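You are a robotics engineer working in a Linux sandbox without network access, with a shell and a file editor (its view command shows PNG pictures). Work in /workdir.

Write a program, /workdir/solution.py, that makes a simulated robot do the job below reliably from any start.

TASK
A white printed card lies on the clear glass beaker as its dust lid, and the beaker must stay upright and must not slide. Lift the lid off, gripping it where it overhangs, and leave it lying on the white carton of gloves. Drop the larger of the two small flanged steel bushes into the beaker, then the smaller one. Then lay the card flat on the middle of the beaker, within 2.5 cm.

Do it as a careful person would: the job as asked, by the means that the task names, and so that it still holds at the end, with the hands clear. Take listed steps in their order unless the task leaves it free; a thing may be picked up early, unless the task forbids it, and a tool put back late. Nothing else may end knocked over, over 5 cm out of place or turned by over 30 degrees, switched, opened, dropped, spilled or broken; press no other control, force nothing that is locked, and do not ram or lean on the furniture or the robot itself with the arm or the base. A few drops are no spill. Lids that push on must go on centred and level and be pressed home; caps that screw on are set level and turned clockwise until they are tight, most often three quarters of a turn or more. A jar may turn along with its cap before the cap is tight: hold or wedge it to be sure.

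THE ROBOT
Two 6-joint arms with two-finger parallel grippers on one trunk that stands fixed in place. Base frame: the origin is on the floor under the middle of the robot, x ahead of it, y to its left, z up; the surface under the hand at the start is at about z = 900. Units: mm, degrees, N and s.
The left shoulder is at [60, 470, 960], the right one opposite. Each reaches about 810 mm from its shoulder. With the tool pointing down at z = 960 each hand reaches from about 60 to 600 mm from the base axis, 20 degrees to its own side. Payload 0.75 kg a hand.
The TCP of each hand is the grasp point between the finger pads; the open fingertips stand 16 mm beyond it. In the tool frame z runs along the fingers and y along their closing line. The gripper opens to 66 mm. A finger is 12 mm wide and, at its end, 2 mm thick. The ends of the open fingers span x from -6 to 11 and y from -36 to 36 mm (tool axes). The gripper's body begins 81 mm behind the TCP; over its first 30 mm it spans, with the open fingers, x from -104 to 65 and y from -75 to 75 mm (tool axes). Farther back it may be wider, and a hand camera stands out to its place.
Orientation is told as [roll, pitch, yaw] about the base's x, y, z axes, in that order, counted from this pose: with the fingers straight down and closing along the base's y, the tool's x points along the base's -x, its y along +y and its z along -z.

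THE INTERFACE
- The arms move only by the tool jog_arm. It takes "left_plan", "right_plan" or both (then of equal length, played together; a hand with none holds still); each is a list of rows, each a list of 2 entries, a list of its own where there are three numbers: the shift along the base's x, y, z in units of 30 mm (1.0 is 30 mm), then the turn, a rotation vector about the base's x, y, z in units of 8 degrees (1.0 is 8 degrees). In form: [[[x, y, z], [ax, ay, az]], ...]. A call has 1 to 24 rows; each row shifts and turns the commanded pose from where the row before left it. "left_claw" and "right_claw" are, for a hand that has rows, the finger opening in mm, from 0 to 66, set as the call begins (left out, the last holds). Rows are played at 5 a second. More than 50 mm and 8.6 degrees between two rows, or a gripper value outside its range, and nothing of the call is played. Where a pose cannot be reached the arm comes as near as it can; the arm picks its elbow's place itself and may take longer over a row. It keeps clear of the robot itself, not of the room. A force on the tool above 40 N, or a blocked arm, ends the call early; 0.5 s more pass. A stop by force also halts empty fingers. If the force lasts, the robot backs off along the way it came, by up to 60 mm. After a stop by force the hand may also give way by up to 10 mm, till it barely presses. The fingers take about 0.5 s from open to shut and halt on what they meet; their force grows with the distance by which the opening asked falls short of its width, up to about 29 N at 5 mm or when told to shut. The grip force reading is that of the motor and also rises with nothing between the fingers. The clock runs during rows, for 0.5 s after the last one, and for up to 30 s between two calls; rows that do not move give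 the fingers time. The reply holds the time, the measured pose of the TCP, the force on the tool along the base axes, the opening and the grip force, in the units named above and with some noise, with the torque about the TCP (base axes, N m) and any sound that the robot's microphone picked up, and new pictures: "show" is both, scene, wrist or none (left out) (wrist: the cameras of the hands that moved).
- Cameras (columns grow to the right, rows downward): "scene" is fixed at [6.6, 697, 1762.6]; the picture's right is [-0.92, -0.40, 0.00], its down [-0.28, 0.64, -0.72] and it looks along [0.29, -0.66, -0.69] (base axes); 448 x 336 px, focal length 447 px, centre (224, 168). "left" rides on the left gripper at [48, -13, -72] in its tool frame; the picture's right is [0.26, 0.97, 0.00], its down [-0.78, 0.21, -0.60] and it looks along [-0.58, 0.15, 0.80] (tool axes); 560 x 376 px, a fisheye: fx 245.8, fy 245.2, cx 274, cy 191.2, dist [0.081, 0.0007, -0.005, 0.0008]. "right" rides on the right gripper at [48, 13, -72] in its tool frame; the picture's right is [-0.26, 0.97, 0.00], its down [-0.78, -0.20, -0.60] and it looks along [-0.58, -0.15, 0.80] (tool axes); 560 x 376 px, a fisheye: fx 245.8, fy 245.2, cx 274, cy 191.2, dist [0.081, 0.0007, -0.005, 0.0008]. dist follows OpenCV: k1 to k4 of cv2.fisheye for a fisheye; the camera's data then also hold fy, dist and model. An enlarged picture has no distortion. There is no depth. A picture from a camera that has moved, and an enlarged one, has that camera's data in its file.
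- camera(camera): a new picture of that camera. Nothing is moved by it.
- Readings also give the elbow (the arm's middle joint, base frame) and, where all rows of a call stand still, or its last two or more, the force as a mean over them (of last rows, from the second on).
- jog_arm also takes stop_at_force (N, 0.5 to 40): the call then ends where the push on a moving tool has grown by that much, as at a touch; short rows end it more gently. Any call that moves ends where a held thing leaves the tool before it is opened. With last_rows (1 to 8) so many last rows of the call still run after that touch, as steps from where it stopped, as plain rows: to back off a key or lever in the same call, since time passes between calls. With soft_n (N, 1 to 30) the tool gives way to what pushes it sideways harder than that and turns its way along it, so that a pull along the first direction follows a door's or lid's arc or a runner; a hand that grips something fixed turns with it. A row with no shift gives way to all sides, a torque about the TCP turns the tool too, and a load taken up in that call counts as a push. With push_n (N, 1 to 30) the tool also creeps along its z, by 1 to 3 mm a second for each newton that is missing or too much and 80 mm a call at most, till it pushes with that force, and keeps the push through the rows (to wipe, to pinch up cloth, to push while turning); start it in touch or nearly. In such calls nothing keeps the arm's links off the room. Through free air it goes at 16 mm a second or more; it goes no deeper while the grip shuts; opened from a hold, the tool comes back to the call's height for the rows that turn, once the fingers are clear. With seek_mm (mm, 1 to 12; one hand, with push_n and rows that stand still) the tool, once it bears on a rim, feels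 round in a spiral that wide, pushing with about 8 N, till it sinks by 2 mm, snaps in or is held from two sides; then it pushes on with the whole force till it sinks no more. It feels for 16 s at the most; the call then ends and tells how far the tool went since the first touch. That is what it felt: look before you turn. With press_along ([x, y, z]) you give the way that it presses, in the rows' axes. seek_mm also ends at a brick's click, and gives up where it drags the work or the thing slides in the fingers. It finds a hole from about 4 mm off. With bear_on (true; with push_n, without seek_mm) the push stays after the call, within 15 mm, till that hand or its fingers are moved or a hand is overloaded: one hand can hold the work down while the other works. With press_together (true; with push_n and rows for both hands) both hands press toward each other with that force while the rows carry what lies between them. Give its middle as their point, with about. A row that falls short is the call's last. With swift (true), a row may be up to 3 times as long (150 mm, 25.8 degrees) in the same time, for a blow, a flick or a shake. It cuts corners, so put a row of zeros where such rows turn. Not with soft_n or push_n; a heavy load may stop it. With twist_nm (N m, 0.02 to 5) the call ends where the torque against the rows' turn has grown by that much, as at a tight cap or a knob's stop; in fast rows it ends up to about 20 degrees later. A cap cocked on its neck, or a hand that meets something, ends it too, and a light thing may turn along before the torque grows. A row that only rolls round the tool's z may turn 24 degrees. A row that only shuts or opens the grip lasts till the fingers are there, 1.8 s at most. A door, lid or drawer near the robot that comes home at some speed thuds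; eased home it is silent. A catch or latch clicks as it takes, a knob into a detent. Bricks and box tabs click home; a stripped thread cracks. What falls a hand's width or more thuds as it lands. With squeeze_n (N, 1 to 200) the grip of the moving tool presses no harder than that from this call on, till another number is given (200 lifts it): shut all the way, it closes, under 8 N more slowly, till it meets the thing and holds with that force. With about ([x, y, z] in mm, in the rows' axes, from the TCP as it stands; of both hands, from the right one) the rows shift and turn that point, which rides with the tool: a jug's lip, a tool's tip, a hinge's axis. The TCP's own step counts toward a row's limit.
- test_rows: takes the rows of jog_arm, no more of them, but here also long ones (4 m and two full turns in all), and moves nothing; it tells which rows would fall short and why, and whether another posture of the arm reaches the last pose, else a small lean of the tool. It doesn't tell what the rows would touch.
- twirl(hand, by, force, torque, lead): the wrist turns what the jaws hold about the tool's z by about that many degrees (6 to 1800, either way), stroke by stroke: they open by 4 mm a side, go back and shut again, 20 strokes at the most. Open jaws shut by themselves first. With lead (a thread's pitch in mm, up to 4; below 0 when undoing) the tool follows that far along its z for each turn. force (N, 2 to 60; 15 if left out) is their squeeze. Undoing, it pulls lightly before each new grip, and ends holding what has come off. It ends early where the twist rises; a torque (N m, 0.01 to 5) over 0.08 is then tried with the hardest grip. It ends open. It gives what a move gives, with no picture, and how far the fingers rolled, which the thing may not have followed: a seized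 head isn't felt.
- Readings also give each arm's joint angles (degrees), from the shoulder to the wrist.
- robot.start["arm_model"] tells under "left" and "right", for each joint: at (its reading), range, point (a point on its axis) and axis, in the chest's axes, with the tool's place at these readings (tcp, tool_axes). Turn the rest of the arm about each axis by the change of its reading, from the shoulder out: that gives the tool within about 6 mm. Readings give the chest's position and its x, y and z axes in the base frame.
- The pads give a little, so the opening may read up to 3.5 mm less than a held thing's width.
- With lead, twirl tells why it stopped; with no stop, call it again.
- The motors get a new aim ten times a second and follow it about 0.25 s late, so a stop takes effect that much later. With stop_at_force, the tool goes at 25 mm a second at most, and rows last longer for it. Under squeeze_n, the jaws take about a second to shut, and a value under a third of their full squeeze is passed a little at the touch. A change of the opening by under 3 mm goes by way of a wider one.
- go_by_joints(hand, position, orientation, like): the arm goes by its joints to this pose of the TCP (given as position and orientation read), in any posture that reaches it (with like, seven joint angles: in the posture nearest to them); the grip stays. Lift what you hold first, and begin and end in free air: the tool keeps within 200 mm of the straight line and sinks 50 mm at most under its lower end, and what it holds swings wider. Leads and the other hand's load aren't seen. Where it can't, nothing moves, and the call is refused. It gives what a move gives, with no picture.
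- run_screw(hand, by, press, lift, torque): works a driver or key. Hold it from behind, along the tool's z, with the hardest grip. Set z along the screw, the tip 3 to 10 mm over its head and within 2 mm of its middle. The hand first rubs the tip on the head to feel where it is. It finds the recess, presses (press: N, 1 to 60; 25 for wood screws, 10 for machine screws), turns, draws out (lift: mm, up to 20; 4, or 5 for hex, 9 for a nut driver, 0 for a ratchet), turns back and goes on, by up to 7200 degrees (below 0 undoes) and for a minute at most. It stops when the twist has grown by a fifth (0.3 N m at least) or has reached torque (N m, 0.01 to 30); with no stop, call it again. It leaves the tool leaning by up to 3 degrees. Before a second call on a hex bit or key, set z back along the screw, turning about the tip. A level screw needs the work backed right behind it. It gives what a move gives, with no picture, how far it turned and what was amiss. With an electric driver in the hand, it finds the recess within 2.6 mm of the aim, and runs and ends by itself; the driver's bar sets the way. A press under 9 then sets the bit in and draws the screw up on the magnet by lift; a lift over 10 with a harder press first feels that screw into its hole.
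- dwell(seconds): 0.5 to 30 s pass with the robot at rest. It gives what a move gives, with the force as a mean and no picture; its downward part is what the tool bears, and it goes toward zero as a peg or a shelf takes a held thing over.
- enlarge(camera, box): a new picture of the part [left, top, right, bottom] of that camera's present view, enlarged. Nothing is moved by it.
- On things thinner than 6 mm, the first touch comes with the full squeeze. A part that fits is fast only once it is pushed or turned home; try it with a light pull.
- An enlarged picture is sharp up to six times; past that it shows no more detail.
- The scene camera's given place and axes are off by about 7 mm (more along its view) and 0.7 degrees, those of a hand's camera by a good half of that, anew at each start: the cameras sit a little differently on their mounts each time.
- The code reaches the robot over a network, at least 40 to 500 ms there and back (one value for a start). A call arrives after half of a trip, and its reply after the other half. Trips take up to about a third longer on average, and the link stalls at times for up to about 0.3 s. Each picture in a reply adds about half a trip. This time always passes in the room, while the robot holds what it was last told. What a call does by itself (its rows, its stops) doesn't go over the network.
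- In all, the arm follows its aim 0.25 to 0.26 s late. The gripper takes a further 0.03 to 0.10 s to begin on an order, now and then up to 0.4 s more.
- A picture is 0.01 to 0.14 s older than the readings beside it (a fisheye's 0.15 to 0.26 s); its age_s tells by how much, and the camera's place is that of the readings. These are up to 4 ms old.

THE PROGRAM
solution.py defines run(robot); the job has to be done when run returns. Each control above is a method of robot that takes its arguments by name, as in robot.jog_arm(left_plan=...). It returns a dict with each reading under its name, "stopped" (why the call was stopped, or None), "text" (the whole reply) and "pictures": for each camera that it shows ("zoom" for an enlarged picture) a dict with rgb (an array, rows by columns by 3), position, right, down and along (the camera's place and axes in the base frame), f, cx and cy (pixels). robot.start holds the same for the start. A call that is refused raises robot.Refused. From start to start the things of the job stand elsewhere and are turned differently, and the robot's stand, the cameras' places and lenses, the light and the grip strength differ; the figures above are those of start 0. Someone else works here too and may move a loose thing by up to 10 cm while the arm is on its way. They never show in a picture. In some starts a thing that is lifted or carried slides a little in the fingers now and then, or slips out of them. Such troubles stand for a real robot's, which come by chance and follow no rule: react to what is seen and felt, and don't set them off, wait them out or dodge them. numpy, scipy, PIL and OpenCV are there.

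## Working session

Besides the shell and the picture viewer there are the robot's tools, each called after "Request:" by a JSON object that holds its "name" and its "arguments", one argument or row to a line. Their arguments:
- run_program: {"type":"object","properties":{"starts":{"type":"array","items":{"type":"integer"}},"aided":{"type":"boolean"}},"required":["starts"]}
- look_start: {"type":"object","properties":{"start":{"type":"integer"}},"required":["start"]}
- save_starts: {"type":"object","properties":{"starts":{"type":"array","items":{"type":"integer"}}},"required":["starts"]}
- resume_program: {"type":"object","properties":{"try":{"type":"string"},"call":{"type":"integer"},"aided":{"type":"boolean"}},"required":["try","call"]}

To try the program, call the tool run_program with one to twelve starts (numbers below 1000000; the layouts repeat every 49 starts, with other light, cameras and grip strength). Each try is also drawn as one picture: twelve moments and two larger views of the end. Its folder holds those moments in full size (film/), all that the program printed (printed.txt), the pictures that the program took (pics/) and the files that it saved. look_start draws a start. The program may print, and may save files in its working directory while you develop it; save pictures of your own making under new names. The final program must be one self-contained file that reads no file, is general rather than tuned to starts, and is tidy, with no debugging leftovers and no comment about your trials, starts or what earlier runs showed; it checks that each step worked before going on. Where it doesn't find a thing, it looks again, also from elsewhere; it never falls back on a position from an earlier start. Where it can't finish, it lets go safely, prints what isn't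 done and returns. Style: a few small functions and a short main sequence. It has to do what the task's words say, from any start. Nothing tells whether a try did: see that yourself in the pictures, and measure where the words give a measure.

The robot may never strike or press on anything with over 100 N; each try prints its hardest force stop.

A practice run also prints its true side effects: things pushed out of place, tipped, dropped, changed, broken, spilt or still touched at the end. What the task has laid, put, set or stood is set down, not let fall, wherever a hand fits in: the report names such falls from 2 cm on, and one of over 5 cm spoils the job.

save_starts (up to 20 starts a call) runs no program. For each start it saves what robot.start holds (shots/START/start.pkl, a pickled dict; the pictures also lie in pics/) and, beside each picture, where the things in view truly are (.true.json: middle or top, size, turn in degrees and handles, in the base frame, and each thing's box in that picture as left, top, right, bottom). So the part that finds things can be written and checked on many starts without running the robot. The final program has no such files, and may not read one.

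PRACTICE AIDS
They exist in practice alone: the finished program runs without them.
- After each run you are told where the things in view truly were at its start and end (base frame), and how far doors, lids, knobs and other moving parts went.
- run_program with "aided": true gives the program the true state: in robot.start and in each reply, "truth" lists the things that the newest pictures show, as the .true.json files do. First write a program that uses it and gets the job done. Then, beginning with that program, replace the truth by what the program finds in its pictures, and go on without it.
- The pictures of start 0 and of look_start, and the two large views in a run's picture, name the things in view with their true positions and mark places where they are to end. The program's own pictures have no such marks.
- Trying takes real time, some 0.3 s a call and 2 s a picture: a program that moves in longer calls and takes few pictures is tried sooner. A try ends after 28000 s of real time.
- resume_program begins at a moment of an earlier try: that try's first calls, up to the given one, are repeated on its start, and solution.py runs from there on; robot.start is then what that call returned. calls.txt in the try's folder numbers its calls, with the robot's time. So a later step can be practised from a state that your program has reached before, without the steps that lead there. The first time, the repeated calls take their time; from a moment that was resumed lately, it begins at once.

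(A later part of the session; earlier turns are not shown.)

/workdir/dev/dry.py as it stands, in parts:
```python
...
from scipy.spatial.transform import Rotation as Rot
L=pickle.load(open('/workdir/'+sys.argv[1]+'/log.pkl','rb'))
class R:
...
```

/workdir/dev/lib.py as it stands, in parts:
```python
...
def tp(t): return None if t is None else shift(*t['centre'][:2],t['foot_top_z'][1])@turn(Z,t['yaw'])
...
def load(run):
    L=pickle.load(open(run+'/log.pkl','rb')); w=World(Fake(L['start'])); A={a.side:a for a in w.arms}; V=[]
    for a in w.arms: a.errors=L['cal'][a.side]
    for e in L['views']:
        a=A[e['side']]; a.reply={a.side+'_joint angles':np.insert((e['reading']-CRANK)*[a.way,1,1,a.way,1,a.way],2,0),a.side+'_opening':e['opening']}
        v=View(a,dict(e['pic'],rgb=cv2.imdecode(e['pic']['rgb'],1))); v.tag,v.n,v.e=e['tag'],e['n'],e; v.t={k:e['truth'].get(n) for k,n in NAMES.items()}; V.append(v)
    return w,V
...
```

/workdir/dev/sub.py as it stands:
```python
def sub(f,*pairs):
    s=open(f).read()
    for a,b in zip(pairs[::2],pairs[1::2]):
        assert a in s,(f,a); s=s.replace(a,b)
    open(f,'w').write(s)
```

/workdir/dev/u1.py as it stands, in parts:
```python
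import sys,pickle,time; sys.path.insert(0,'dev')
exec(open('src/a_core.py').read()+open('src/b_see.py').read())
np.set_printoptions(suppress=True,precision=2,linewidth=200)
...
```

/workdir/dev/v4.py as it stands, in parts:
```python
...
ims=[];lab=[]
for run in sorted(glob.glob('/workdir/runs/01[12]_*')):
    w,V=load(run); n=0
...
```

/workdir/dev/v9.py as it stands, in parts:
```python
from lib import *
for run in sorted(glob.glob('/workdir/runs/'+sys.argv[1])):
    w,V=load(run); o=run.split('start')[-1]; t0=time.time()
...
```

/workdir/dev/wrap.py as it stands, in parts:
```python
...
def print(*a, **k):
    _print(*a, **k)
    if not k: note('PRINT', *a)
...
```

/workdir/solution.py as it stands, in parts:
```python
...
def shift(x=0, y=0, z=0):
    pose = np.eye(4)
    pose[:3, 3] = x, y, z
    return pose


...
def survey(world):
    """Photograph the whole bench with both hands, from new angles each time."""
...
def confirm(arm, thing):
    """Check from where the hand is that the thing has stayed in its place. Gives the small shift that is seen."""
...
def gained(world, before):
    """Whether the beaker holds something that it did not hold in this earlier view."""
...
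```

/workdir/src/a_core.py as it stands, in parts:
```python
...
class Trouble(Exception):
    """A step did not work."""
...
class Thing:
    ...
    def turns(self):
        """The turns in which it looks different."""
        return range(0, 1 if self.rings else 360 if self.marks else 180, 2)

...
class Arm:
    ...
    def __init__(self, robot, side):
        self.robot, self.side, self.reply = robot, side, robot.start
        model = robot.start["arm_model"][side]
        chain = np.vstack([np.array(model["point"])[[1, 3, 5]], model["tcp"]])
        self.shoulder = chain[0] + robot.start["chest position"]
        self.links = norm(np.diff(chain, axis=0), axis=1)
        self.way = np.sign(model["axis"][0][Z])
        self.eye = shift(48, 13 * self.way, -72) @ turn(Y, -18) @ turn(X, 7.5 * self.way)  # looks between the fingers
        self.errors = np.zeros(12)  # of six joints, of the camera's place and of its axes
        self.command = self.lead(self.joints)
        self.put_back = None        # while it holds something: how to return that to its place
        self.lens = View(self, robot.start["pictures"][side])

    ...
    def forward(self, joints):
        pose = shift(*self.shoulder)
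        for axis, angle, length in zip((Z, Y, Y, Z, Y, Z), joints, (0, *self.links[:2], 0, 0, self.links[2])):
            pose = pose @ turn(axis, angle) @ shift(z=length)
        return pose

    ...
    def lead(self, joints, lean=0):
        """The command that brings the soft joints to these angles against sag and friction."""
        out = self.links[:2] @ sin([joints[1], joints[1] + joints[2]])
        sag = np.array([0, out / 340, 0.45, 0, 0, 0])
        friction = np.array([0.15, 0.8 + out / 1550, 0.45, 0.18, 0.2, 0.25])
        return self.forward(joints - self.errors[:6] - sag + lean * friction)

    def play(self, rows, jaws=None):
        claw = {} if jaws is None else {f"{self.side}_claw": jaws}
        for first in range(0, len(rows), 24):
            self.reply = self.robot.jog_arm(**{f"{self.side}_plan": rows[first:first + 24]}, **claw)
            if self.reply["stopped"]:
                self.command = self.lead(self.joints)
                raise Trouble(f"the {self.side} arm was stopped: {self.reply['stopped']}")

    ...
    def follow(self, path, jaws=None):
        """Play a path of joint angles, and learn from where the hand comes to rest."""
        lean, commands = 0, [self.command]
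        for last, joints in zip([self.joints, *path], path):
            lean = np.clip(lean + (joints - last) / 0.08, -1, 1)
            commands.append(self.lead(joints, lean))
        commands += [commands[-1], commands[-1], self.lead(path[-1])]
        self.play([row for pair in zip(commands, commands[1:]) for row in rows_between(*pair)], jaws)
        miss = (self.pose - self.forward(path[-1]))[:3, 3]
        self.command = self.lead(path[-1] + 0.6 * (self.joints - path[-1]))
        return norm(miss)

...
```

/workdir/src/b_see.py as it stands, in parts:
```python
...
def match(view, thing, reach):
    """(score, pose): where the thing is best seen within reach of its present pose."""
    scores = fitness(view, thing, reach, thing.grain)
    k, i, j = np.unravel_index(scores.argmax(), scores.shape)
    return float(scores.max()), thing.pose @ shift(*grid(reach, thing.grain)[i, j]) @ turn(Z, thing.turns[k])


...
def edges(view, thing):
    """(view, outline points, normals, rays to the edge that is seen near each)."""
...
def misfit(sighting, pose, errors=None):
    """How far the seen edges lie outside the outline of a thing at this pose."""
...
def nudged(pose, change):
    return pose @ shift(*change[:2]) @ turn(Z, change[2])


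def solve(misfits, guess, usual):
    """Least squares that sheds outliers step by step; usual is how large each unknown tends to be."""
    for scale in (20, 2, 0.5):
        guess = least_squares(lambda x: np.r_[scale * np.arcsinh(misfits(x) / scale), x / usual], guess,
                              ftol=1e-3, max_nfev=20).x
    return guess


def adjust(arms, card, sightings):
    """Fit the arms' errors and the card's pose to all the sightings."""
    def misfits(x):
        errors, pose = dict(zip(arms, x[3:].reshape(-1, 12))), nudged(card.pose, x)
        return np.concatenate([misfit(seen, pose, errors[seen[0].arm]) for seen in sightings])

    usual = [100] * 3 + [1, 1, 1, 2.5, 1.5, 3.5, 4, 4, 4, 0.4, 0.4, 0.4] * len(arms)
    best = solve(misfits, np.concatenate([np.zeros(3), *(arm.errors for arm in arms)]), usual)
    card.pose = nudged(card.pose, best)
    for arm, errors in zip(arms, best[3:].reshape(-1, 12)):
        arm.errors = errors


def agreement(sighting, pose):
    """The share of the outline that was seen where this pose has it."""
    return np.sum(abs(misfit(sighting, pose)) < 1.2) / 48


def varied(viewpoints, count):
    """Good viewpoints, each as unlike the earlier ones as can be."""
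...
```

```bash
cd /workdir && python - <<'E'
import sys,glob,pickle,numpy as np; sys.path.insert(0,'dev')
from sub import sub
np.set_printoptions(suppress=True,precision=1,linewidth=200)
E=np.array([e for r in glob.glob('runs/01[12]_*') if 'start14' not in r for e in pickle.load(open(r+'/log.pkl','rb'))['cal'].values()])
print(E.std(0),abs(E).max(0))
sub('src/a_core.py','return range(0, 1 if self.rings else 360 if self.marks else 180, 2)','return [0] if self.rings else range(-180, 180, 2) if self.marks else range(-90, 90, 2)',
'''        miss = (self.pose - self.forward(path[-1]))[:3, 3]
        self.command = self.lead(path[-1] + 0.6 * (self.joints - path[-1]))
        return norm(miss)''','''        miss = norm((self.pose - self.forward(path[-1]))[:3, 3])
        if miss > 25:
            self.halt(f"is {miss:.0f} mm off its path")
        self.command = self.lead(path[-1] + 0.6 * (self.joints - path[-1]))
        return miss''',
'''                self.command = self.lead(self.joints)
                raise Trouble(f"the {self.side} arm was stopped: {self.reply['stopped']}")
''','''                self.halt(self.reply["stopped"])
''',
'''    def play(self''','''    def halt(self, why):
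        self.command = self.lead(self.joints)
        raise Trouble(f"the {self.side} arm {why}")

    def play(self''')
E
cat runs/01[12]_*/notes.txt | grep "  miss" | sed -E 's/.*miss \[([^]]*)\].*/\1/' | awk '{print int(sqrt($1*$1+$2*$2+$3*$3))}' | sort -n | uniq -c | tail -5
grep -vE "#[0-9]+ [lr]|miss|adjust| T |> " runs/013_start18/notes.txt | awk '/< calibrate/{f=1} f' | grep -E "match|gained|PRINT|confirm" | sed -E 's/\(view#[0-9]+, //; s/<\[[^>]*> ERR/ ERR/' | cut -c1-110
```

```text
[1.2 0.2 0.3 2.9 1.5 2.4 2.3 2.1 4.8 0.3 0.3 0.2] [ 2.7  0.6  0.6  6.4  2.9  5.9  5.   4.4 12.1  0.6  0.8  0.5]
      7 7
      2 8
      1 9
      2 10
      1 11
```

```bash
cd /workdir && python - <<'E'
import sys; sys.path.insert(0,'dev')
from sub import sub
s=open('src/b_see.py').read()
a=s.index('def solve('); b=s.index('def agreement(')
s=s[:a]+'''def adjust(arms, card, sightings):
    """Fit the card's pose and the arms' errors to all the sightings, shedding outliers step by step."""
    usual = np.array([100] * 3 + [1, 1, 1, 2.5, 1.5, 3.5, 4, 4, 4, 0.4, 0.4, 0.4] * len(arms))

    def costs(x, scale):
        errors, pose = dict(zip(arms, x[3:].reshape(-1, 12))), nudged(card.pose, x)
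        misfits = np.concatenate([misfit(seen, pose, errors[seen[0].arm]) for seen in sightings])
        return np.r_[scale * np.arcsinh(misfits / scale), x / usual]

    best = np.concatenate([np.zeros(3), *(arm.errors for arm in arms)])
    for scale in (20, 2, 0.5):
        best = least_squares(costs, best, args=(scale,), ftol=1e-3, max_nfev=20).x
    best = np.clip(best, -4.5 * usual, 4.5 * usual)
    card.pose = nudged(card.pose, best)
    for arm, errors in zip(arms, best[3:].reshape(-1, 12)):
        arm.errors = errors


'''+s[b:]
open('src/b_see.py','w').write(s)
E
cat > dev/sum2.sh <<'E'
for d in "$@"; do echo -n "== ${d#runs/} "; awk '/< calibrate/{f=1} f' $d/notes.txt | grep -E "< match|< gained|PRINT|< confirm|< survey|GAIN" | sed -E 's/.*< match \(view#[0-9]+, ([a-z]{4}).*-> \(([0-9.-]+),.*/\1\2/; s/.*< confirm.*-> <\[ *([^]]*)\].*/C(\1)/; s/.*< gained.*-> ([A-Za-z]+).*/g\1/; s/.*PRINT//; s/.*< survey.*/SURVEY/; s/.*GAIN/G/; s/ +-?0\. *\)/)/; s/([a-z])0\./\1/' | tr '\n' ' ' | sed 's/  */ /g'; echo; done
E
bash dev/sum2.sh runs/013_start18; cat src/?_*.py dev/wrap.py > solution.py
cd dev; cat > v10.py <<'E'
from lib import *
# replay the calibration offline on stored views
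for run in sys.argv[1:]:
    w,V=load('/workdir/runs/'+run); ref=[a.errors for a in w.arms]; C=[v for v in V if v.tag.startswith('calib')]
    for a in w.arms: a.errors=np.zeros(12)
    w.card.pose=shift(15,-15)@tp(C[0].t['card']); S=[]
    for v in C:
        s,p=match(v,w.card,80)
        if s>.7: S.append(edges(v,replace(w.card,pose=p))); adjust(w.arms,w.card,S)
    print(run,[round(agreement(s,w.card.pose),1).item() for s in S],(w.card.pose-tp(C[0].t['card']))[:2,3],[abs(a.errors-r).max().round(1).item() for a,r in zip(w.arms,ref)])
E
python v10.py 012_start9 012_start16 011_start1; rm -rf /workdir/runs/013_start{19,21,22,23,24,27,28,29}/{film,pics}
```

```text
== 013_start18 card97 larg86 smal89 cart98 cart98 card77 cart79 card76 C(1.2 2.1) cart72 C(2.3 0.6) cart42 card75 beak62 larg91 larg79 C(0. 0.) beak54 C(0. 0.) gTrue beak60 smal91 smal87 C(0.5 0.) beak58 C(0.1 3.) gTrue cart42 card75 beak61 card70 C(2.3 -0.6) beak55 C(0. 1.) card77 Done. 
012_start9 [1.0, 1.0, 1.0, 1.0, 1.0, 0.7, 1.0, 0.9, 1.0, 1.0, 0.9, 1.0, 1.0, 1.0] [-1.4 -1.6] [0.0, 0.1]
012_start16 [0.8, 0.9, 1.0, 1.0, 1.0, 0.8, 1.0, 1.0, 1.0, 1.0, 1.0, 1.0, 1.0, 1.0] [6.7 5.5] [0.0, 0.0]
011_start1 [1.0, 1.0, 1.0, 0.6, 1.0, 1.0, 1.0, 1.0, 0.9, 1.0, 1.0, 1.0, 0.9, 1.0] [-1.5 -1.6] [0.2, 0.1]
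```

Request:
{"name": "run_program", "arguments": {
  "starts": [19,20,21,22,23,24,25,26,27,28,29,30],
  "aided": true
}}

```text
start 19: the program ran to its end; ended at 665 s after 221 calls; force stops 0; side effects: none; picture: runs/014_start19/film.png
truly, at the start (base frame, mm): batch card middle [513.0, 98.0, 996.0], turned -125.0 degrees; box of nitrile gloves middle [318.0, -284.0, 933.0], turned -101.0 degrees; large flanged bush middle [237.0, 73.0, 911.0], turned -15.0 degrees; lab beaker middle [514.0, 97.0, 947.0], turned 145.0 degrees; small flanged bush middle [299.0, 144.0, 910.0], turned 66.0 degrees; small silver module middle [542.0, -433.0, 918.0], turned 87.0 degrees; small silver module middle [542.0, -378.0, 918.0], turned 89.0 degrees; red reject bin middle [522.0, 230.0, 927.0], turned 90.0 degrees; green pass bin middle [287.0, 400.0, 927.0], turned 90.0 degrees; small silver module middle [542.0, -323.0, 918.0], turned 91.0 degrees; small silver module middle [602.0, -433.0, 918.0], turned 88.0 degrees; black module tray middle [572.0, -350.0, 906.0], turned 90.0 degrees; small silver module middle [602.0, -378.0, 918.0], turned 90.0 degrees; small silver module middle [542.0, -268.0, 918.0], turned 93.0 degrees; green circuit board middle [543.0, -21.0, 910.0], turned 86.0 degrees; small silver module middle [602.0, -323.0, 918.0], turned 92.0 degrees
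truly, at the end (base frame, mm): batch card middle [507.0, 96.0, 996.0], turned -126.0 degrees; box of nitrile gloves middle [318.0, -284.0, 933.0], turned -101.0 degrees; large flanged bush middle [515.0, 95.0, 915.0], turned -1.0 degrees; lab beaker middle [515.0, 96.0, 947.0], turned 145.0 degrees; small flanged bush middle [522.0, 92.0, 937.0], turned 76.0 degrees; green pass bin middle [287.0, 400.0, 927.0], turned 90.0 degrees; small silver module middle [542.0, -433.0, 918.0], turned 87.0 degrees; small silver module middle [542.0, -378.0, 918.0], turned 89.0 degrees; ink pad middle [562.0, 505.0, 908.0], turned -90.0 degrees; small silver module middle [542.0, -323.0, 918.0], turned 91.0 degrees; small silver module middle [602.0, -433.0, 918.0], turned 88.0 degrees; black module tray middle [572.0, -350.0, 906.0], turned 90.0 degrees; small silver module middle [602.0, -378.0, 918.0], turned 90.0 degrees; small silver module middle [542.0, -268.0, 918.0], turned 93.0 degrees; small silver module middle [602.0, -323.0, 918.0], turned 92.0 degrees; rubber stamp middle [627.0, 345.0, 936.0], turned 94.0 degrees
truly, parts that move: tools drawer slides from 0 (shut) to 340 (open) mm: 0 at the start, 0 to 0 on the way, 0 at the end; bench scale tare button slides from 0 (shut) to 2 (open) mm: -0 at the start, -0 to -0 on the way, -0 at the end; gauge plunger slides from 0 (shut) to 20 (open) mm: -0 at the start, -0 to -0 on the way, -0 at the end; marking press lever turns from 0 (shut) to 80 (open) degrees: -0 at the start, -0 to -0 on the way, -0 at the end; press ram slides from -1 (shut) to 52 (open) mm: -0 at the start, -0 to -0 on the way, -0 at the end; shims drawer slides from 0 (shut) to 340 (open) mm: 0 at the start, 0 to 0 on the way, 0 at the end; height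 gauge slide slides from 0 (shut) to 80 (open) mm: 80 at the start, 80 to 80 on the way, 80 at the end; spares drawer slides from 0 (shut) to 340 (open) mm: 0 at the start, 0 to 0 on the way, 0 at the end
Done.

start 20: the program ran to its end; ended at 686 s after 245 calls; force stops 4, the hardest at 40 N; side effects: none; picture: runs/014_start20/film.png
truly, at the start (base frame, mm): batch card middle [491.0, 38.0, 996.0], turned -104.0 degrees; box of nitrile gloves middle [306.0, -282.0, 933.0], turned -1.0 degrees; large flanged bush middle [313.0, -106.0, 911.0], turned -100.0 degrees; lab beaker middle [493.0, 38.0, 947.0], turned 166.0 degrees; small flanged bush middle [311.0, 69.0, 910.0], turned -17.0 degrees; green pass bin middle [276.0, 350.0, 927.0], turned 90.0 degrees; red reject bin middle [511.0, 180.0, 927.0], turned 90.0 degrees; green circuit board middle [532.0, -145.0, 910.0], turned 94.0 degrees; green circuit board middle [532.0, -71.0, 910.0], turned 86.0 degrees; green circuit board middle [532.0, -219.0, 910.0], turned 93.0 degrees; blue board tray middle [561.0, -145.0, 904.0], turned 90.0 degrees; small silver module middle [531.0, -318.0, 918.0], turned 93.0 degrees; green circuit board middle [590.0, -145.0, 910.0], turned 91.0 degrees; green circuit board middle [590.0, -71.0, 910.0], turned 92.0 degrees; shims drawer middle [392.0, -215.0, 763.0], slid to 0.0 (shut 0.0, open 340.0); tools drawer middle [392.0, 226.0, 763.0], slid to 0.0 (shut 0.0, open 340.0)
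truly, at the end (base frame, mm): batch card middle [319.0, -308.0, 967.0], turned -57.0 degrees; box of nitrile gloves middle [306.0, -282.0, 933.0], turned -1.0 degrees; large flanged bush middle [315.0, -104.0, 911.0], turned -100.0 degrees; lab beaker middle [493.0, 38.0, 947.0], turned 166.0 degrees; small flanged bush middle [311.0, 69.0, 910.0], turned -17.0 degrees; green pass bin middle [276.0, 350.0, 927.0], turned 90.0 degrees; small silver module middle [531.0, -483.0, 918.0], turned 87.0 degrees; small silver module middle [531.0, -428.0, 918.0], turned 89.0 degrees; bench brush middle [400.0, 660.0, 917.0], turned 175.0 degrees; ink pad middle [551.0, 455.0, 908.0], turned -90.0 degrees; small silver module middle [531.0, -373.0, 918.0], turned 91.0 degrees; small silver module middle [531.0, -318.0, 918.0], turned 93.0 degrees; black module tray middle [561.0, -400.0, 906.0], turned 90.0 degrees; small silver module middle [591.0, -483.0, 918.0], turned 88.0 degrees; small silver module middle [591.0, -428.0, 918.0], turned 90.0 degrees; small silver module middle [591.0, -373.0, 918.0], turned 92.0 degrees
truly, parts that move: shims drawer slides from 0 (shut) to 340 (open) mm: 0 at the start, 0 to 0 on the way, 0 at the end; tools drawer slides from 0 (shut) to 340 (open) mm: 0 at the start, 0 to 0 on the way, 0 at the end; bench scale tare button slides from 0 (shut) to 2 (open) mm: -0 at the start, -0 to -0 on the way, -0 at the end; gauge plunger slides from 0 (shut) to 20 (open) mm: -0 at the start, -0 to -0 on the way, -0 at the end; marking press lever turns from 0 (shut) to 80 (open) degrees: -0 at the start, -0 to -0 on the way, -0 at the end; press ram slides from -1 (shut) to 52 (open) mm: -0 at the start, -0 to -0 on the way, -0 at the end
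Trouble: the right arm stopped in row 3 (right hand): the force on the tool passed its limit at 40 N (the readings are from after the stop); the commanded pose is now the measured one
Trouble: the right arm stopped in row 4 (right hand): the force on the tool passed its limit at 40 N (the readings are from after the stop); the commanded pose is now the measured one
Trouble: the right arm stopped in row 3 (right hand): the force on the tool passed its limit at 40 N (the readings are from after the stop); the commanded pose is now the measured one
Trouble: the right arm stopped in row 6 (right hand): the force on the tool passed its limit at 40 N (the readings are from after the stop); the commanded pose is now the measured one
Not done: drop the large bush into the beaker; drop the small bush into the beaker; lay the card on the middle of the beaker

start 21: the program ran to its end; ended at 645 s after 230 calls; force stops 0; side effects: none; picture: runs/014_start21/film.png
truly, at the start (base frame, mm): batch card middle [545.0, 1.0, 996.0], turned -73.0 degrees; box of nitrile gloves middle [427.0, -353.0, 933.0], turned -104.0 degrees; large flanged bush middle [310.0, -78.0, 911.0], turned -112.0 degrees; lab beaker middle [547.0, 2.0, 947.0], turned -163.0 degrees; small flanged bush middle [290.0, -11.0, 910.0], turned -123.0 degrees; green pass bin middle [362.0, 300.0, 927.0], turned 90.0 degrees; bench brush middle [450.0, 610.0, 917.0], turned 175.0 degrees; ink pad middle [637.0, 405.0, 908.0], turned -90.0 degrees; cleaning sponge middle [620.0, 610.0, 916.0]; green circuit board middle [618.0, -195.0, 910.0], turned 94.0 degrees; green circuit board middle [618.0, -269.0, 910.0], turned 93.0 degrees; green circuit board middle [618.0, -121.0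, 910.0], turned 86.0 degrees
truly, at the end (base frame, mm): batch card middle [534.0, 2.0, 996.0], turned -67.0 degrees; box of nitrile gloves middle [427.0, -353.0, 933.0], turned -104.0 degrees; large flanged bush middle [553.0, 15.0, 915.0], turned -116.0 degrees; lab beaker middle [547.0, 2.0, 947.0], turned -163.0 degrees; small flanged bush middle [531.0, -13.0, 914.0], turned 48.0 degrees; bench brush middle [450.0, 610.0, 917.0], turned 175.0 degrees; green pass bin middle [362.0, 300.0, 927.0], turned 90.0 degrees; small silver module middle [617.0, -477.0, 918.0], turned 89.0 degrees; small silver module middle [617.0, -422.0, 918.0], turned 91.0 degrees; small silver module middle [617.0, -532.0, 918.0], turned 87.0 degrees; ink pad middle [637.0, 405.0, 908.0], turned -90.0 degrees; small silver module middle [617.0, -367.0, 918.0], turned 93.0 degrees; cleaning sponge middle [620.0, 610.0, 916.0]
truly, parts that move: bench scale tare button slides from 0 (shut) to 2 (open) mm: -0 at the start, -0 to -0 on the way, -0 at the end; marking press lever turns from 0 (shut) to 80 (open) degrees: -0 at the start, -0 to -0 on the way, -0 at the end; tools drawer slides from 0 (shut) to 340 (open) mm: 0 at the start, 0 to 0 on the way, 0 at the end; press ram slides from -1 (shut) to 52 (open) mm: -0 at the start, -0 to -0 on the way, -0 at the end; shims drawer slides from 0 (shut) to 340 (open) mm: 0 at the start, 0 to 0 on the way, 0 at the end; gauge plunger slides from 0 (shut) to 20 (open) mm: -0 at the start, -0 to -0 on the way, -0 at the end; spares drawer slides from 0 (shut) to 340 (open) mm: 0 at the start, 0 to 0 on the way, 0 at the end; packing drawer slides from 0 (shut) to 340 (open) mm: 0 at the start, 0 to 0 on the way, 0 at the end
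Done.

start 22: the program ran to its end; ended at 695 s after 244 calls; force stops 0; side effects: none; picture: runs/014_start22/film.png
truly, at the start (base frame, mm): batch card middle [559.0, 36.0, 996.0], turned 79.0 degrees; box of nitrile gloves middle [393.0, -372.0, 933.0], turned -171.0 degrees; large flanged bush middle [340.0, -34.0, 911.0], turned 23.0 degrees; lab beaker middle [557.0, 36.0, 947.0], turned -11.0 degrees; small flanged bush middle [356.0, -85.0, 910.0], turned 103.0 degrees; green pass bin middle [374.0, 350.0, 927.0], turned 90.0 degrees; bench brush middle [450.0, 660.0, 917.0], turned 175.0 degrees; ink pad middle [649.0, 455.0, 908.0], turned -90.0 degrees
truly, at the end (base frame, mm): batch card middle [559.0, 34.0, 996.0], turned 80.0 degrees; box of nitrile gloves middle [393.0, -372.0, 933.0], turned -171.0 degrees; large flanged bush middle [569.0, 28.0, 915.0], turned 36.0 degrees; lab beaker middle [557.0, 36.0, 947.0], turned -11.0 degrees; small flanged bush middle [548.0, 45.0, 913.0], turned 41.0 degrees; green pass bin middle [374.0, 350.0, 927.0], turned 90.0 degrees; small silver module middle [629.0, -483.0, 918.0], turned 87.0 degrees; small silver module middle [629.0, -428.0, 918.0], turned 89.0 degrees; ink pad middle [649.0, 455.0, 908.0], turned -90.0 degrees; small silver module middle [629.0, -373.0, 918.0], turned 91.0 degrees; small silver module middle [629.0, -318.0, 918.0], turned 93.0 degrees
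truly, parts that move: tools drawer slides from 0 (shut) to 340 (open) mm: 0 at the start, 0 to 0 on the way, 0 at the end; bench scale tare button slides from 0 (shut) to 2 (open) mm: -0 at the start, -0 to -0 on the way, -0 at the end; gauge plunger slides from 0 (shut) to 20 (open) mm: -0 at the start, -0 to -0 on the way, -0 at the end; marking press lever turns from 0 (shut) to 80 (open) degrees: -0 at the start, -0 to -0 on the way, -0 at the end; press ram slides from -1 (shut) to 52 (open) mm: -0 at the start, -0 to -0 on the way, -0 at the end; shims drawer slides from 0 (shut) to 340 (open) mm: 0 at the start, 0 to 0 on the way, 0 at the end; spares drawer slides from 0 (shut) to 340 (open) mm: 0 at the start, 0 to 0 on the way, 0 at the end
Done.

start 23: the program ran to its end; ended at 561 s after 205 calls; force stops 0; side effects: none; picture: runs/014_start23/film.png
truly, at the start (base frame, mm): batch card middle [481.0, -122.0, 996.0], turned 93.0 degrees; box of nitrile gloves middle [362.0, -326.0, 933.0], turned -177.0 degrees; large flanged bush middle [336.0, -144.0, 911.0], turned 109.0 degrees; lab beaker middle [479.0, -122.0, 947.0], turned 4.0 degrees; small flanged bush middle [253.0, 151.0, 910.0], turned 56.0 degrees; green pass bin middle [350.0, 372.0, 927.0], turned 90.0 degrees; bench brush middle [400.0, 660.0, 917.0], turned 175.0 degrees; small silver module middle [605.0, -296.0, 918.0], turned 93.0 degrees; small silver module middle [605.0, -351.0, 918.0], turned 91.0 degrees; ink pad middle [625.0, 477.0, 908.0], turned -90.0 degrees; green circuit board middle [606.0, -197.0, 910.0], turned 93.0 degrees; small silver module middle [605.0, -406.0, 918.0], turned 89.0 degrees; cleaning sponge middle [570.0, 660.0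, 916.0]; green circuit board middle [606.0, -123.0, 910.0], turned 94.0 degrees; small silver module middle [605.0, -461.0, 918.0], turned 87.0 degrees; black module tray middle [635.0, -378.0, 906.0], turned 90.0 degrees
truly, at the end (base frame, mm): batch card middle [479.0, -125.0, 996.0], turned 95.0 degrees; box of nitrile gloves middle [362.0, -326.0, 933.0], turned -177.0 degrees; large flanged bush middle [487.0, -115.0, 915.0], turned 103.0 degrees; lab beaker middle [479.0, -122.0, 947.0], turned 3.0 degrees; small flanged bush middle [471.0, -134.0, 913.0], turned -35.0 degrees; green pass bin middle [350.0, 372.0, 927.0], turned 90.0 degrees; small silver module middle [605.0, -461.0, 918.0], turned 87.0 degrees; small silver module middle [605.0, -406.0, 918.0], turned 89.0 degrees; small silver module middle [605.0, -351.0, 918.0], turned 91.0 degrees; small silver module middle [605.0, -296.0, 918.0], turned 93.0 degrees
truly, parts that move: shims drawer slides from 0 (shut) to 340 (open) mm: 0 at the start, 0 to 0 on the way, 0 at the end; tools drawer slides from 0 (shut) to 340 (open) mm: 0 at the start, 0 to 0 on the way, 0 at the end; bench scale tare button slides from 0 (shut) to 2 (open) mm: -0 at the start, -0 to -0 on the way, -0 at the end; gauge plunger slides from 0 (shut) to 20 (open) mm: -0 at the start, -0 to -0 on the way, -0 at the end; marking press lever turns from 0 (shut) to 80 (open) degrees: -0 at the start, -0 to -0 on the way, -0 at the end; press ram slides from -1 (shut) to 52 (open) mm: -0 at the start, -0 to -0 on the way, -0 at the end; height gauge slide slides from 0 (shut) to 80 (open) mm: 80 at the start, 80 to 80 on the way, 80 at the end; packing drawer slides from 0 (shut) to 340 (open) mm: 0 at the start, 0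 to 0 on the way, 0 at the end
Done.

start 24: the program ran to its end; ended at 1053 s after 360 calls; force stops 1, the hardest at 40 N; side effects: none; picture: runs/014_start24/film.png
truly, at the start (base frame, mm): batch card middle [552.0, 28.0, 996.0], turned -86.0 degrees; box of nitrile gloves middle [369.0, -309.0, 933.0], turned -59.0 degrees; large flanged bush middle [243.0, -106.0, 911.0], turned -1.0 degrees; lab beaker middle [554.0, 28.0, 947.0], turned -176.0 degrees; small flanged bush middle [269.0, 113.0, 910.0], turned -141.0 degrees; green pass bin middle [304.0, 350.0, 927.0], turned 90.0 degrees; bench brush middle [400.0, 660.0, 917.0], turned 175.0 degrees; green circuit board middle [560.0, -145.0, 910.0], turned 94.0 degrees; ink pad middle [579.0, 455.0, 908.0], turned -90.0 degrees; green circuit board middle [560.0, -219.0, 910.0], turned 93.0 degrees; green circuit board middle [560.0, -71.0, 910.0], turned 86.0 degrees; small silver module middle [559.0, -318.0, 918.0], turned 93.0 degrees; blue board tray middle [589.0, -145.0, 904.0], turned 90.0 degrees; green circuit board middle [618.0, -145.0, 910.0], turned 91.0 degrees; small silver module middle [559.0, -373.0, 918.0], turned 91.0 degrees; cleaning sponge middle [570.0, 660.0, 916.0]
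truly, at the end (base frame, mm): batch card middle [337.0, -315.0, 967.0], turned -139.0 degrees; box of nitrile gloves middle [369.0, -309.0, 933.0], turned -59.0 degrees; lab beaker middle [554.0, 28.0, 947.0], turned -176.0 degrees; small flanged bush middle [269.0, 113.0, 910.0], turned -141.0 degrees; green pass bin middle [304.0, 350.0, 927.0], turned 90.0 degrees; bench brush middle [400.0, 660.0, 917.0], turned 175.0 degrees; small silver module middle [559.0, -483.0, 918.0], turned 87.0 degrees; small silver module middle [559.0, -428.0, 918.0], turned 89.0 degrees; small silver module middle [559.0, -373.0, 918.0], turned 91.0 degrees; ink pad middle [579.0, 455.0, 908.0], turned -90.0 degrees; small silver module middle [559.0, -318.0, 918.0], turned 93.0 degrees; black module tray middle [589.0, -400.0, 906.0], turned 90.0 degrees; small silver module middle [619.0, -483.0, 918.0], turned 88.0 degrees; small silver module middle [619.0, -428.0, 918.0], turned 90.0 degrees; small silver module middle [619.0, -373.0, 918.0], turned 92.0 degrees; cleaning sponge middle [570.0, 660.0, 916.0]
truly, parts that move: shims drawer slides from 0 (shut) to 340 (open) mm: 0 at the start, 0 to 0 on the way, 0 at the end; bench scale tare button slides from 0 (shut) to 2 (open) mm: -0 at the start, -0 to -0 on the way, -0 at the end; gauge plunger slides from 0 (shut) to 20 (open) mm: -0 at the start, -0 to -0 on the way, -0 at the end; marking press lever turns from 0 (shut) to 80 (open) degrees: -0 at the start, -0 to -0 on the way, -0 at the end; tools drawer slides from 0 (shut) to 340 (open) mm: 0 at the start, 0 to 0 on the way, 0 at the end; press ram slides from -1 (shut) to 52 (open) mm: -0 at the start, -0 to -0 on the way, -0 at the end; height gauge slide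 slides from 0 (shut) to 80 (open) mm: 80 at the start, 80 to 80 on the way, 80 at the end; spares drawer slides from 0 (shut) to 340 (open) mm: 0 at the start, 0 to 0 on the way, 0 at the end
Trouble: the right arm stopped in row 6 (right hand): the force on the tool passed its limit at 40 N (the readings are from after the stop); the commanded pose is now the measured one
Trouble: the large bush is nowhere to be seen
Trouble: the large bush is nowhere to be seen
Trouble: the large bush is nowhere to be seen
Not done: drop the large bush into the beaker; drop the small bush into the beaker; lay the card on the middle of the beaker

start 25: the program ran to its end; ended at 614 s after 228 calls; force stops 0; side effects: none; picture: runs/014_start25/film.png
truly, at the start (base frame, mm): batch card middle [485.0, 39.0, 996.0], turned -57.0 degrees; box of nitrile gloves middle [338.0, -349.0, 933.0], turned 6.0 degrees; large flanged bush middle [231.0, 37.0, 911.0], turned -2.0 degrees; lab beaker middle [486.0, 40.0, 947.0], turned -147.0 degrees; small flanged bush middle [379.0, 86.0, 910.0], turned -115.0 degrees; green pass bin middle [312.0, 350.0, 927.0], turned 90.0 degrees; small silver module middle [567.0, -483.0, 918.0], turned 87.0 degrees; small silver module middle [567.0, -428.0, 918.0], turned 89.0 degrees; small silver module middle [567.0, -373.0, 918.0], turned 91.0 degrees; red reject bin middle [547.0, 180.0, 927.0], turned 90.0 degrees; small silver module middle [567.0, -318.0, 918.0], turned 93.0 degrees; black module tray middle [597.0, -400.0, 906.0], turned 90.0 degrees; small silver module middle [627.0, -483.0, 918.0], turned 88.0 degrees; small silver module middle [627.0, -428.0, 918.0], turned 90.0 degrees; small silver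 module middle [627.0, -373.0, 918.0], turned 92.0 degrees; green circuit board middle [568.0, -71.0, 910.0], turned 86.0 degrees
truly, at the end (base frame, mm): batch card middle [485.0, 36.0, 996.0], turned -57.0 degrees; box of nitrile gloves middle [338.0, -349.0, 933.0], turned 6.0 degrees; large flanged bush middle [492.0, 33.0, 915.0], turned 19.0 degrees; lab beaker middle [487.0, 39.0, 947.0], turned -147.0 degrees; small flanged bush middle [485.0, 39.0, 937.0], turned -120.0 degrees; green pass bin middle [312.0, 350.0, 927.0], turned 90.0 degrees; bench brush middle [400.0, 660.0, 917.0], turned 175.0 degrees; small silver module middle [567.0, -483.0, 918.0], turned 87.0 degrees; small silver module middle [567.0, -428.0, 918.0], turned 89.0 degrees; ink pad middle [587.0, 455.0, 908.0], turned -90.0 degrees; small silver module middle [567.0, -373.0, 918.0], turned 91.0 degrees; small silver module middle [567.0, -318.0, 918.0], turned 93.0 degrees; black module tray middle [597.0, -400.0, 906.0], turned 90.0 degrees; small silver module middle [627.0, -483.0, 918.0], turned 88.0 degrees; small silver module middle [627.0, -428.0, 918.0], turned 90.0 degrees; small silver module middle [627.0, -373.0, 918.0], turned 92.0 degrees
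truly, parts that move: shims drawer slides from 0 (shut) to 340 (open) mm: 0 at the start, 0 to 0 on the way, 0 at the end; tools drawer slides from 0 (shut) to 340 (open) mm: 0 at the start, 0 to 0 on the way, 0 at the end; bench scale tare button slides from 0 (shut) to 2 (open) mm: -0 at the start, -0 to -0 on the way, -0 at the end; gauge plunger slides from 0 (shut) to 20 (open) mm: -0 at the start, -0 to -0 on the way, -0 at the end; marking press lever turns from 0 (shut) to 80 (open) degrees: -0 at the start, -0 to -0 on the way, -0 at the end; height gauge slide slides from 0 (shut) to 80 (open) mm: 80 at the start, 80 to 80 on the way, 80 at the end; press ram slides from -1 (shut) to 52 (open) mm: -0 at the start, -0 to -0 on the way, -0 at the end; packing drawer slides from 0 (shut) to 340 (open) mm: 0 at the start, 0 to 0 on the way, 0 at the end
Trouble: the small bush is no longer where it was
Done.

start 26: the program ran to its end; ended at 655 s after 219 calls; force stops 0; side effects: none; picture: runs/014_start26/film.png
truly, at the start (base frame, mm): batch card middle [516.0, -27.0, 996.0], turned 76.0 degrees; box of nitrile gloves middle [408.0, -213.0, 933.0], turned -119.0 degrees; large flanged bush middle [336.0, 19.0, 911.0], turned -160.0 degrees; lab beaker middle [514.0, -27.0, 947.0], turned -14.0 degrees; small flanged bush middle [316.0, 91.0, 910.0], turned -152.0 degrees; green pass bin middle [350.0, 378.0, 927.0], turned 90.0 degrees; bench brush middle [400.0, 660.0, 917.0], turned 175.0 degrees; ink pad middle [625.0, 483.0, 908.0], turned -90.0 degrees; cleaning sponge middle [570.0, 660.0, 916.0]; green circuit board middle [606.0, -117.0, 910.0], turned 94.0 degrees; green circuit board middle [606.0, -43.0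, 910.0], turned 86.0 degrees; green circuit board middle [606.0, -191.0, 910.0], turned 93.0 degrees; shims drawer middle [392.0, -215.0, 763.0], slid to 0.0 (shut 0.0, open 340.0)
truly, at the end (base frame, mm): batch card middle [521.0, -21.0, 996.0], turned 82.0 degrees; box of nitrile gloves middle [408.0, -213.0, 933.0], turned -119.0 degrees; large flanged bush middle [528.0, -15.0, 915.0], turned -175.0 degrees; lab beaker middle [515.0, -26.0, 947.0], turned -14.0 degrees; small flanged bush middle [503.0, -28.0, 913.0], turned -79.0 degrees; green pass bin middle [350.0, 378.0, 927.0], turned 90.0 degrees; small silver module middle [605.0, -455.0, 918.0], turned 87.0 degrees; small silver module middle [605.0, -400.0, 918.0], turned 89.0 degrees; ink pad middle [625.0, 483.0, 908.0], turned -90.0 degrees; small silver module middle [605.0, -345.0, 918.0], turned 91.0 degrees; small silver module middle [605.0, -289.0, 918.0], turned 93.0 degrees; black module tray middle [635.0, -372.0, 906.0], turned 90.0 degrees; small silver module middle [665.0, -455.0, 918.0], turned 88.0 degrees
truly, parts that move: shims drawer slides from 0 (shut) to 340 (open) mm: 0 at the start, 0 to 0 on the way, 0 at the end; tools drawer slides from 0 (shut) to 340 (open) mm: 0 at the start, 0 to 0 on the way, 0 at the end; bench scale tare button slides from 0 (shut) to 2 (open) mm: -0 at the start, -0 to -0 on the way, -0 at the end; gauge plunger slides from 0 (shut) to 20 (open) mm: -0 at the start, -0 to -0 on the way, -0 at the end; marking press lever turns from 0 (shut) to 80 (open) degrees: -0 at the start, -0 to -0 on the way, -0 at the end; press ram slides from -1 (shut) to 52 (open) mm: -0 at the start, -0 to -0 on the way, -0 at the end; height gauge slide slides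 from 0 (shut) to 80 (open) mm: 80 at the start, 80 to 80 on the way, 80 at the end; spares drawer slides from 0 (shut) to 340 (open) mm: 0 at the start, 0 to 0 on the way, 0 at the end
Done.

start 27: the program ran to its end; ended at 437 s after 137 calls; force stops 0; side effects: none; picture: runs/014_start27/film.png
truly, at the start (base frame, mm): batch card middle [472.0, -123.0, 996.0], turned 147.0 degrees; box of nitrile gloves middle [307.0, -364.0, 933.0], turned 6.0 degrees; large flanged bush middle [272.0, -60.0, 911.0], turned -100.0 degrees; lab beaker middle [471.0, -124.0, 947.0], turned 57.0 degrees; small flanged bush middle [262.0, 67.0, 910.0], turned -27.0 degrees; bench brush middle [400.0, 610.0, 917.0], turned 175.0 degrees; green pass bin middle [318.0, 300.0, 927.0], turned 90.0 degrees; green circuit board middle [574.0, -269.0, 910.0], turned 93.0 degrees; small silver module middle [573.0, -368.0, 918.0], turned 93.0 degrees; green circuit board middle [574.0, -195.0, 910.0], turned 94.0 degrees; ink pad middle [593.0, 405.0, 908.0], turned -90.0 degrees; small silver module middle [573.0, -423.0, 918.0], turned 91.0 degrees; cleaning sponge middle [570.0, 610.0, 916.0]; green circuit board middle [574.0, -121.0, 910.0], turned 86.0 degrees; blue board tray middle [603.0, -195.0, 904.0], turned 90.0 degrees; small silver module middle [573.0, -478.0, 918.0], turned 89.0 degrees
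truly, at the end (base frame, mm): batch card middle [472.0, -123.0, 996.0], turned 147.0 degrees; box of nitrile gloves middle [307.0, -364.0, 933.0], turned 6.0 degrees; large flanged bush middle [272.0, -60.0, 911.0], turned -100.0 degrees; lab beaker middle [471.0, -124.0, 947.0], turned 57.0 degrees; small flanged bush middle [262.0, 67.0, 910.0], turned -27.0 degrees; green pass bin middle [318.0, 300.0, 927.0], turned 90.0 degrees; small silver module middle [573.0, -478.0, 918.0], turned 89.0 degrees; small silver module middle [573.0, -423.0, 918.0], turned 91.0 degrees; small silver module middle [573.0, -533.0, 918.0], turned 87.0 degrees; ink pad middle [593.0, 405.0, 908.0], turned -90.0 degrees; small silver module middle [573.0, -368.0, 918.0], turned 93.0 degrees; black module tray middle [603.0, -450.0, 906.0], turned 90.0 degrees; small silver module middle [633.0, -478.0, 918.0], turned 90.0 degrees; small silver module middle [633.0, -423.0, 918.0], turned 92.0 degrees; small silver module middle [633.0, -533.0, 918.0], turned 88.0 degrees
truly, parts that move: shims drawer slides from 0 (shut) to 340 (open) mm: 0 at the start, 0 to 0 on the way, 0 at the end; bench scale tare button slides from 0 (shut) to 2 (open) mm: -0 at the start, -0 to -0 on the way, -0 at the end; gauge plunger slides from 0 (shut) to 20 (open) mm: -0 at the start, -0 to -0 on the way, -0 at the end; tools drawer slides from 0 (shut) to 340 (open) mm: 0 at the start, 0 to 0 on the way, 0 at the end; marking press lever turns from 0 (shut) to 80 (open) degrees: -0 at the start, -0 to -0 on the way, -0 at the end; press ram slides from -1 (shut) to 52 (open) mm: -0 at the start, -0 to -0 on the way, -0 at the end
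Trouble: the card is no longer where it was
Trouble: the card is no longer where it was
Trouble: the card is no longer where it was
Trouble: the card is no longer where it was
Not done: lay the card on the carton; drop the large bush into the beaker; drop the small bush into the beaker; lay the card on the middle of the beaker

start 28: the program ran to its end; ended at 612 s after 213 calls; force stops 0; side effects: none; picture: runs/014_start28/film.png
truly, at the start (base frame, mm): batch card middle [495.0, 3.0, 996.0], turned 178.0 degrees; box of nitrile gloves middle [412.0, -288.0, 933.0], turned 32.0 degrees; large flanged bush middle [395.0, -12.0, 911.0], turned -30.0 degrees; lab beaker middle [495.0, 1.0, 947.0], turned 88.0 degrees; small flanged bush middle [308.0, -46.0, 910.0], turned -96.0 degrees; green pass bin middle [398.0, 400.0, 927.0], turned 90.0 degrees; bench brush middle [400.0, 710.0, 917.0], turned 175.0 degrees; shims drawer middle [392.0, -165.0, 763.0], slid to 0.0 (shut 0.0, open 340.0); cleaning sponge middle [570.0, 710.0, 916.0]; ink pad middle [673.0, 505.0, 908.0], turned -90.0 degrees
truly, at the end (base frame, mm): batch card middle [493.0, 2.0, 996.0], turned 175.0 degrees; box of nitrile gloves middle [412.0, -288.0, 933.0], turned 32.0 degrees; large flanged bush middle [506.0, 16.0, 915.0], turned -27.0 degrees; lab beaker middle [495.0, 1.0, 947.0], turned 88.0 degrees; small flanged bush middle [509.0, 16.0, 937.0], turned -111.0 degrees; green pass bin middle [398.0, 400.0, 927.0], turned 90.0 degrees; small silver module middle [653.0, -433.0, 918.0], turned 87.0 degrees; ink pad middle [673.0, 505.0, 908.0], turned -90.0 degrees
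truly, parts that move: shims drawer slides from 0 (shut) to 340 (open) mm: 0 at the start, 0 to 0 on the way, 0 at the end; tools drawer slides from 0 (shut) to 340 (open) mm: 0 at the start, 0 to 0 on the way, 0 at the end; gauge plunger slides from 0 (shut) to 20 (open) mm: -0 at the start, -0 to -0 on the way, -0 at the end; marking press lever turns from 0 (shut) to 80 (open) degrees: -0 at the start, -0 to -0 on the way, -0 at the end; press ram slides from -1 (shut) to 52 (open) mm: -0 at the start, -0 to -0 on the way, -0 at the end; height gauge slide slides from 0 (shut) to 80 (open) mm: 80 at the start, 80 to 80 on the way, 80 at the end; bench scale tare button slides from 0 (shut) to 2 (open) mm: -0 at the start, -0 to -0 on the way, -0 at the end
Done.

start 29: the program ran to its end; ended at 1055 s after 323 calls; force stops 0; side effects: none; picture: runs/014_start29/film.png
truly, at the start (base frame, mm): batch card middle [503.0, 1.0, 996.0], turned 150.0 degrees; box of nitrile gloves middle [413.0, -337.0, 933.0], turned 0.0 degrees; large flanged bush middle [261.0, -183.0, 911.0], turned -76.0 degrees; lab beaker middle [502.0, -1.0, 947.0], turned 60.0 degrees; small flanged bush middle [275.0, 59.0, 910.0], turned 151.0 degrees; bench brush middle [400.0, 610.0, 917.0], turned 175.0 degrees; green pass bin middle [313.0, 300.0, 927.0], turned 90.0 degrees; green circuit board middle [569.0, -195.0, 910.0], turned 94.0 degrees; green circuit board middle [569.0, -269.0, 910.0], turned 93.0 degrees; green circuit board middle [569.0, -121.0, 910.0], turned 86.0 degrees; ink pad middle [588.0, 405.0, 908.0], turned -90.0 degrees; cleaning sponge middle [570.0, 610.0, 916.0]; blue board tray middle [598.0, -195.0, 904.0], turned 90.0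 degrees; small silver module middle [568.0, -368.0, 918.0], turned 93.0 degrees; green circuit board middle [627.0, -195.0, 910.0], turned 91.0 degrees; green circuit board middle [627.0, -121.0, 910.0], turned 92.0 degrees
truly, at the end (base frame, mm): batch card middle [502.0, 2.0, 996.0], turned 151.0 degrees; box of nitrile gloves middle [413.0, -337.0, 933.0], turned 0.0 degrees; large flanged bush middle [508.0, 15.0, 915.0], turned -91.0 degrees; lab beaker middle [503.0, 0.0, 947.0], turned 60.0 degrees; small flanged bush middle [501.0, -8.0, 913.0], turned -147.0 degrees; bench brush middle [400.0, 610.0, 917.0], turned 175.0 degrees; green pass bin middle [313.0, 300.0, 927.0], turned 90.0 degrees; small silver module middle [568.0, -478.0, 918.0], turned 89.0 degrees; small silver module middle [568.0, -423.0, 918.0], turned 91.0 degrees; small silver module middle [568.0, -533.0, 918.0], turned 87.0 degrees; small silver module middle [568.0, -368.0, 918.0], turned 93.0 degrees; ink pad middle [588.0, 405.0, 908.0], turned -90.0 degrees; cleaning sponge middle [570.0, 610.0, 916.0]; black module tray middle [598.0, -450.0, 906.0], turned 90.0 degrees; small silver module middle [628.0, -478.0, 918.0], turned 90.0 degrees; small silver module middle [628.0, -423.0, 918.0], turned 92.0 degrees
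truly, parts that move: shims drawer slides from 0 (shut) to 340 (open) mm: 0 at the start, 0 to 0 on the way, 0 at the end; bench scale tare button slides from 0 (shut) to 2 (open) mm: -0 at the start, -0 to -0 on the way, -0 at the end; gauge plunger slides from 0 (shut) to 20 (open) mm: -0 at the start, -0 to -0 on the way, -0 at the end; tools drawer slides from 0 (shut) to 340 (open) mm: 0 at the start, 0 to 0 on the way, 0 at the end; marking press lever turns from 0 (shut) to 80 (open) degrees: -0 at the start, -0 to -0 on the way, -0 at the end; press ram slides from -1 (shut) to 52 (open) mm: -0 at the start, -0 to -0 on the way, -0 at the end; spares drawer slides from 0 (shut) to 340 (open) mm: 0 at the start, 0 to 0 on the way, 0 at the end; packing drawer slides from 0 (shut) to 340 (open) mm: 0 at the start, 0 to 0 on the way, 0 at the end
Trouble: the card is nowhere to be seen
Done.

start 30: the program ran to its end; ended at 634 s after 215 calls; force stops 0; side effects: none; picture: runs/014_start30/film.png
truly, at the start (base frame, mm): batch card middle [583.0, 174.0, 996.0], turned -19.0 degrees; box of nitrile gloves middle [364.0, -216.0, 933.0], turned -95.0 degrees; large flanged bush middle [368.0, 43.0, 911.0], turned 171.0 degrees; lab beaker middle [584.0, 176.0, 947.0], turned -109.0 degrees; small flanged bush middle [247.0, 178.0, 910.0], turned 71.0 degrees; green pass bin middle [350.0, 482.0, 927.0], turned 90.0 degrees; small silver module middle [605.0, -351.0, 918.0], turned 87.0 degrees; red reject bin middle [585.0, 312.0, 927.0], turned 90.0 degrees; small silver module middle [605.0, -296.0, 918.0], turned 89.0 degrees; green circuit board middle [606.0, 61.0, 910.0], turned 86.0 degrees
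truly, at the end (base frame, mm): batch card middle [586.0, 175.0, 996.0], turned -20.0 degrees; box of nitrile gloves middle [364.0, -216.0, 933.0], turned -95.0 degrees; large flanged bush middle [600.0, 170.0, 915.0], turned -170.0 degrees; lab beaker middle [584.0, 176.0, 947.0], turned -109.0 degrees; small flanged bush middle [565.0, 176.0, 913.0], turned 72.0 degrees; green pass bin middle [350.0, 482.0, 927.0], turned 90.0 degrees; small silver module middle [605.0, -351.0, 918.0], turned 87.0 degrees; red reject bin middle [585.0, 312.0, 927.0], turned 90.0 degrees; ink pad middle [625.0, 587.0, 908.0], turned -90.0 degrees; small silver module middle [605.0, -296.0, 918.0], turned 89.0 degrees
truly, parts that move: blue program key slides from 0 (shut) to 4 (open) mm: -0 at the start, -0 to -0 on the way, -0 at the end; green test key slides from 0 (shut) to 4 (open) mm: -0 at the start, -0 to -0 on the way, -0 at the end; shims drawer slides from 0 (shut) to 340 (open) mm: 0 at the start, 0 to 0 on the way, 0 at the end; tools drawer slides from 0 (shut) to 340 (open) mm: 0 at the start, 0 to 0 on the way, 0 at the end; marking press lever turns from 0 (shut) to 80 (open) degrees: -0 at the start, -0 to -0 on the way, -0 at the end; gauge plunger slides from 0 (shut) to 20 (open) mm: -0 at the start, -0 to -0 on the way, -0 at the end; press ram slides from -1 (shut) to 52 (open) mm: -0 at the start, -0 to -0 on the way, -0 at the end; height gauge slide slides from 0 (shut) to 80 (open) mm: 80 at the start, 80 to 80 on the way, 80 at the end
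Done.
```

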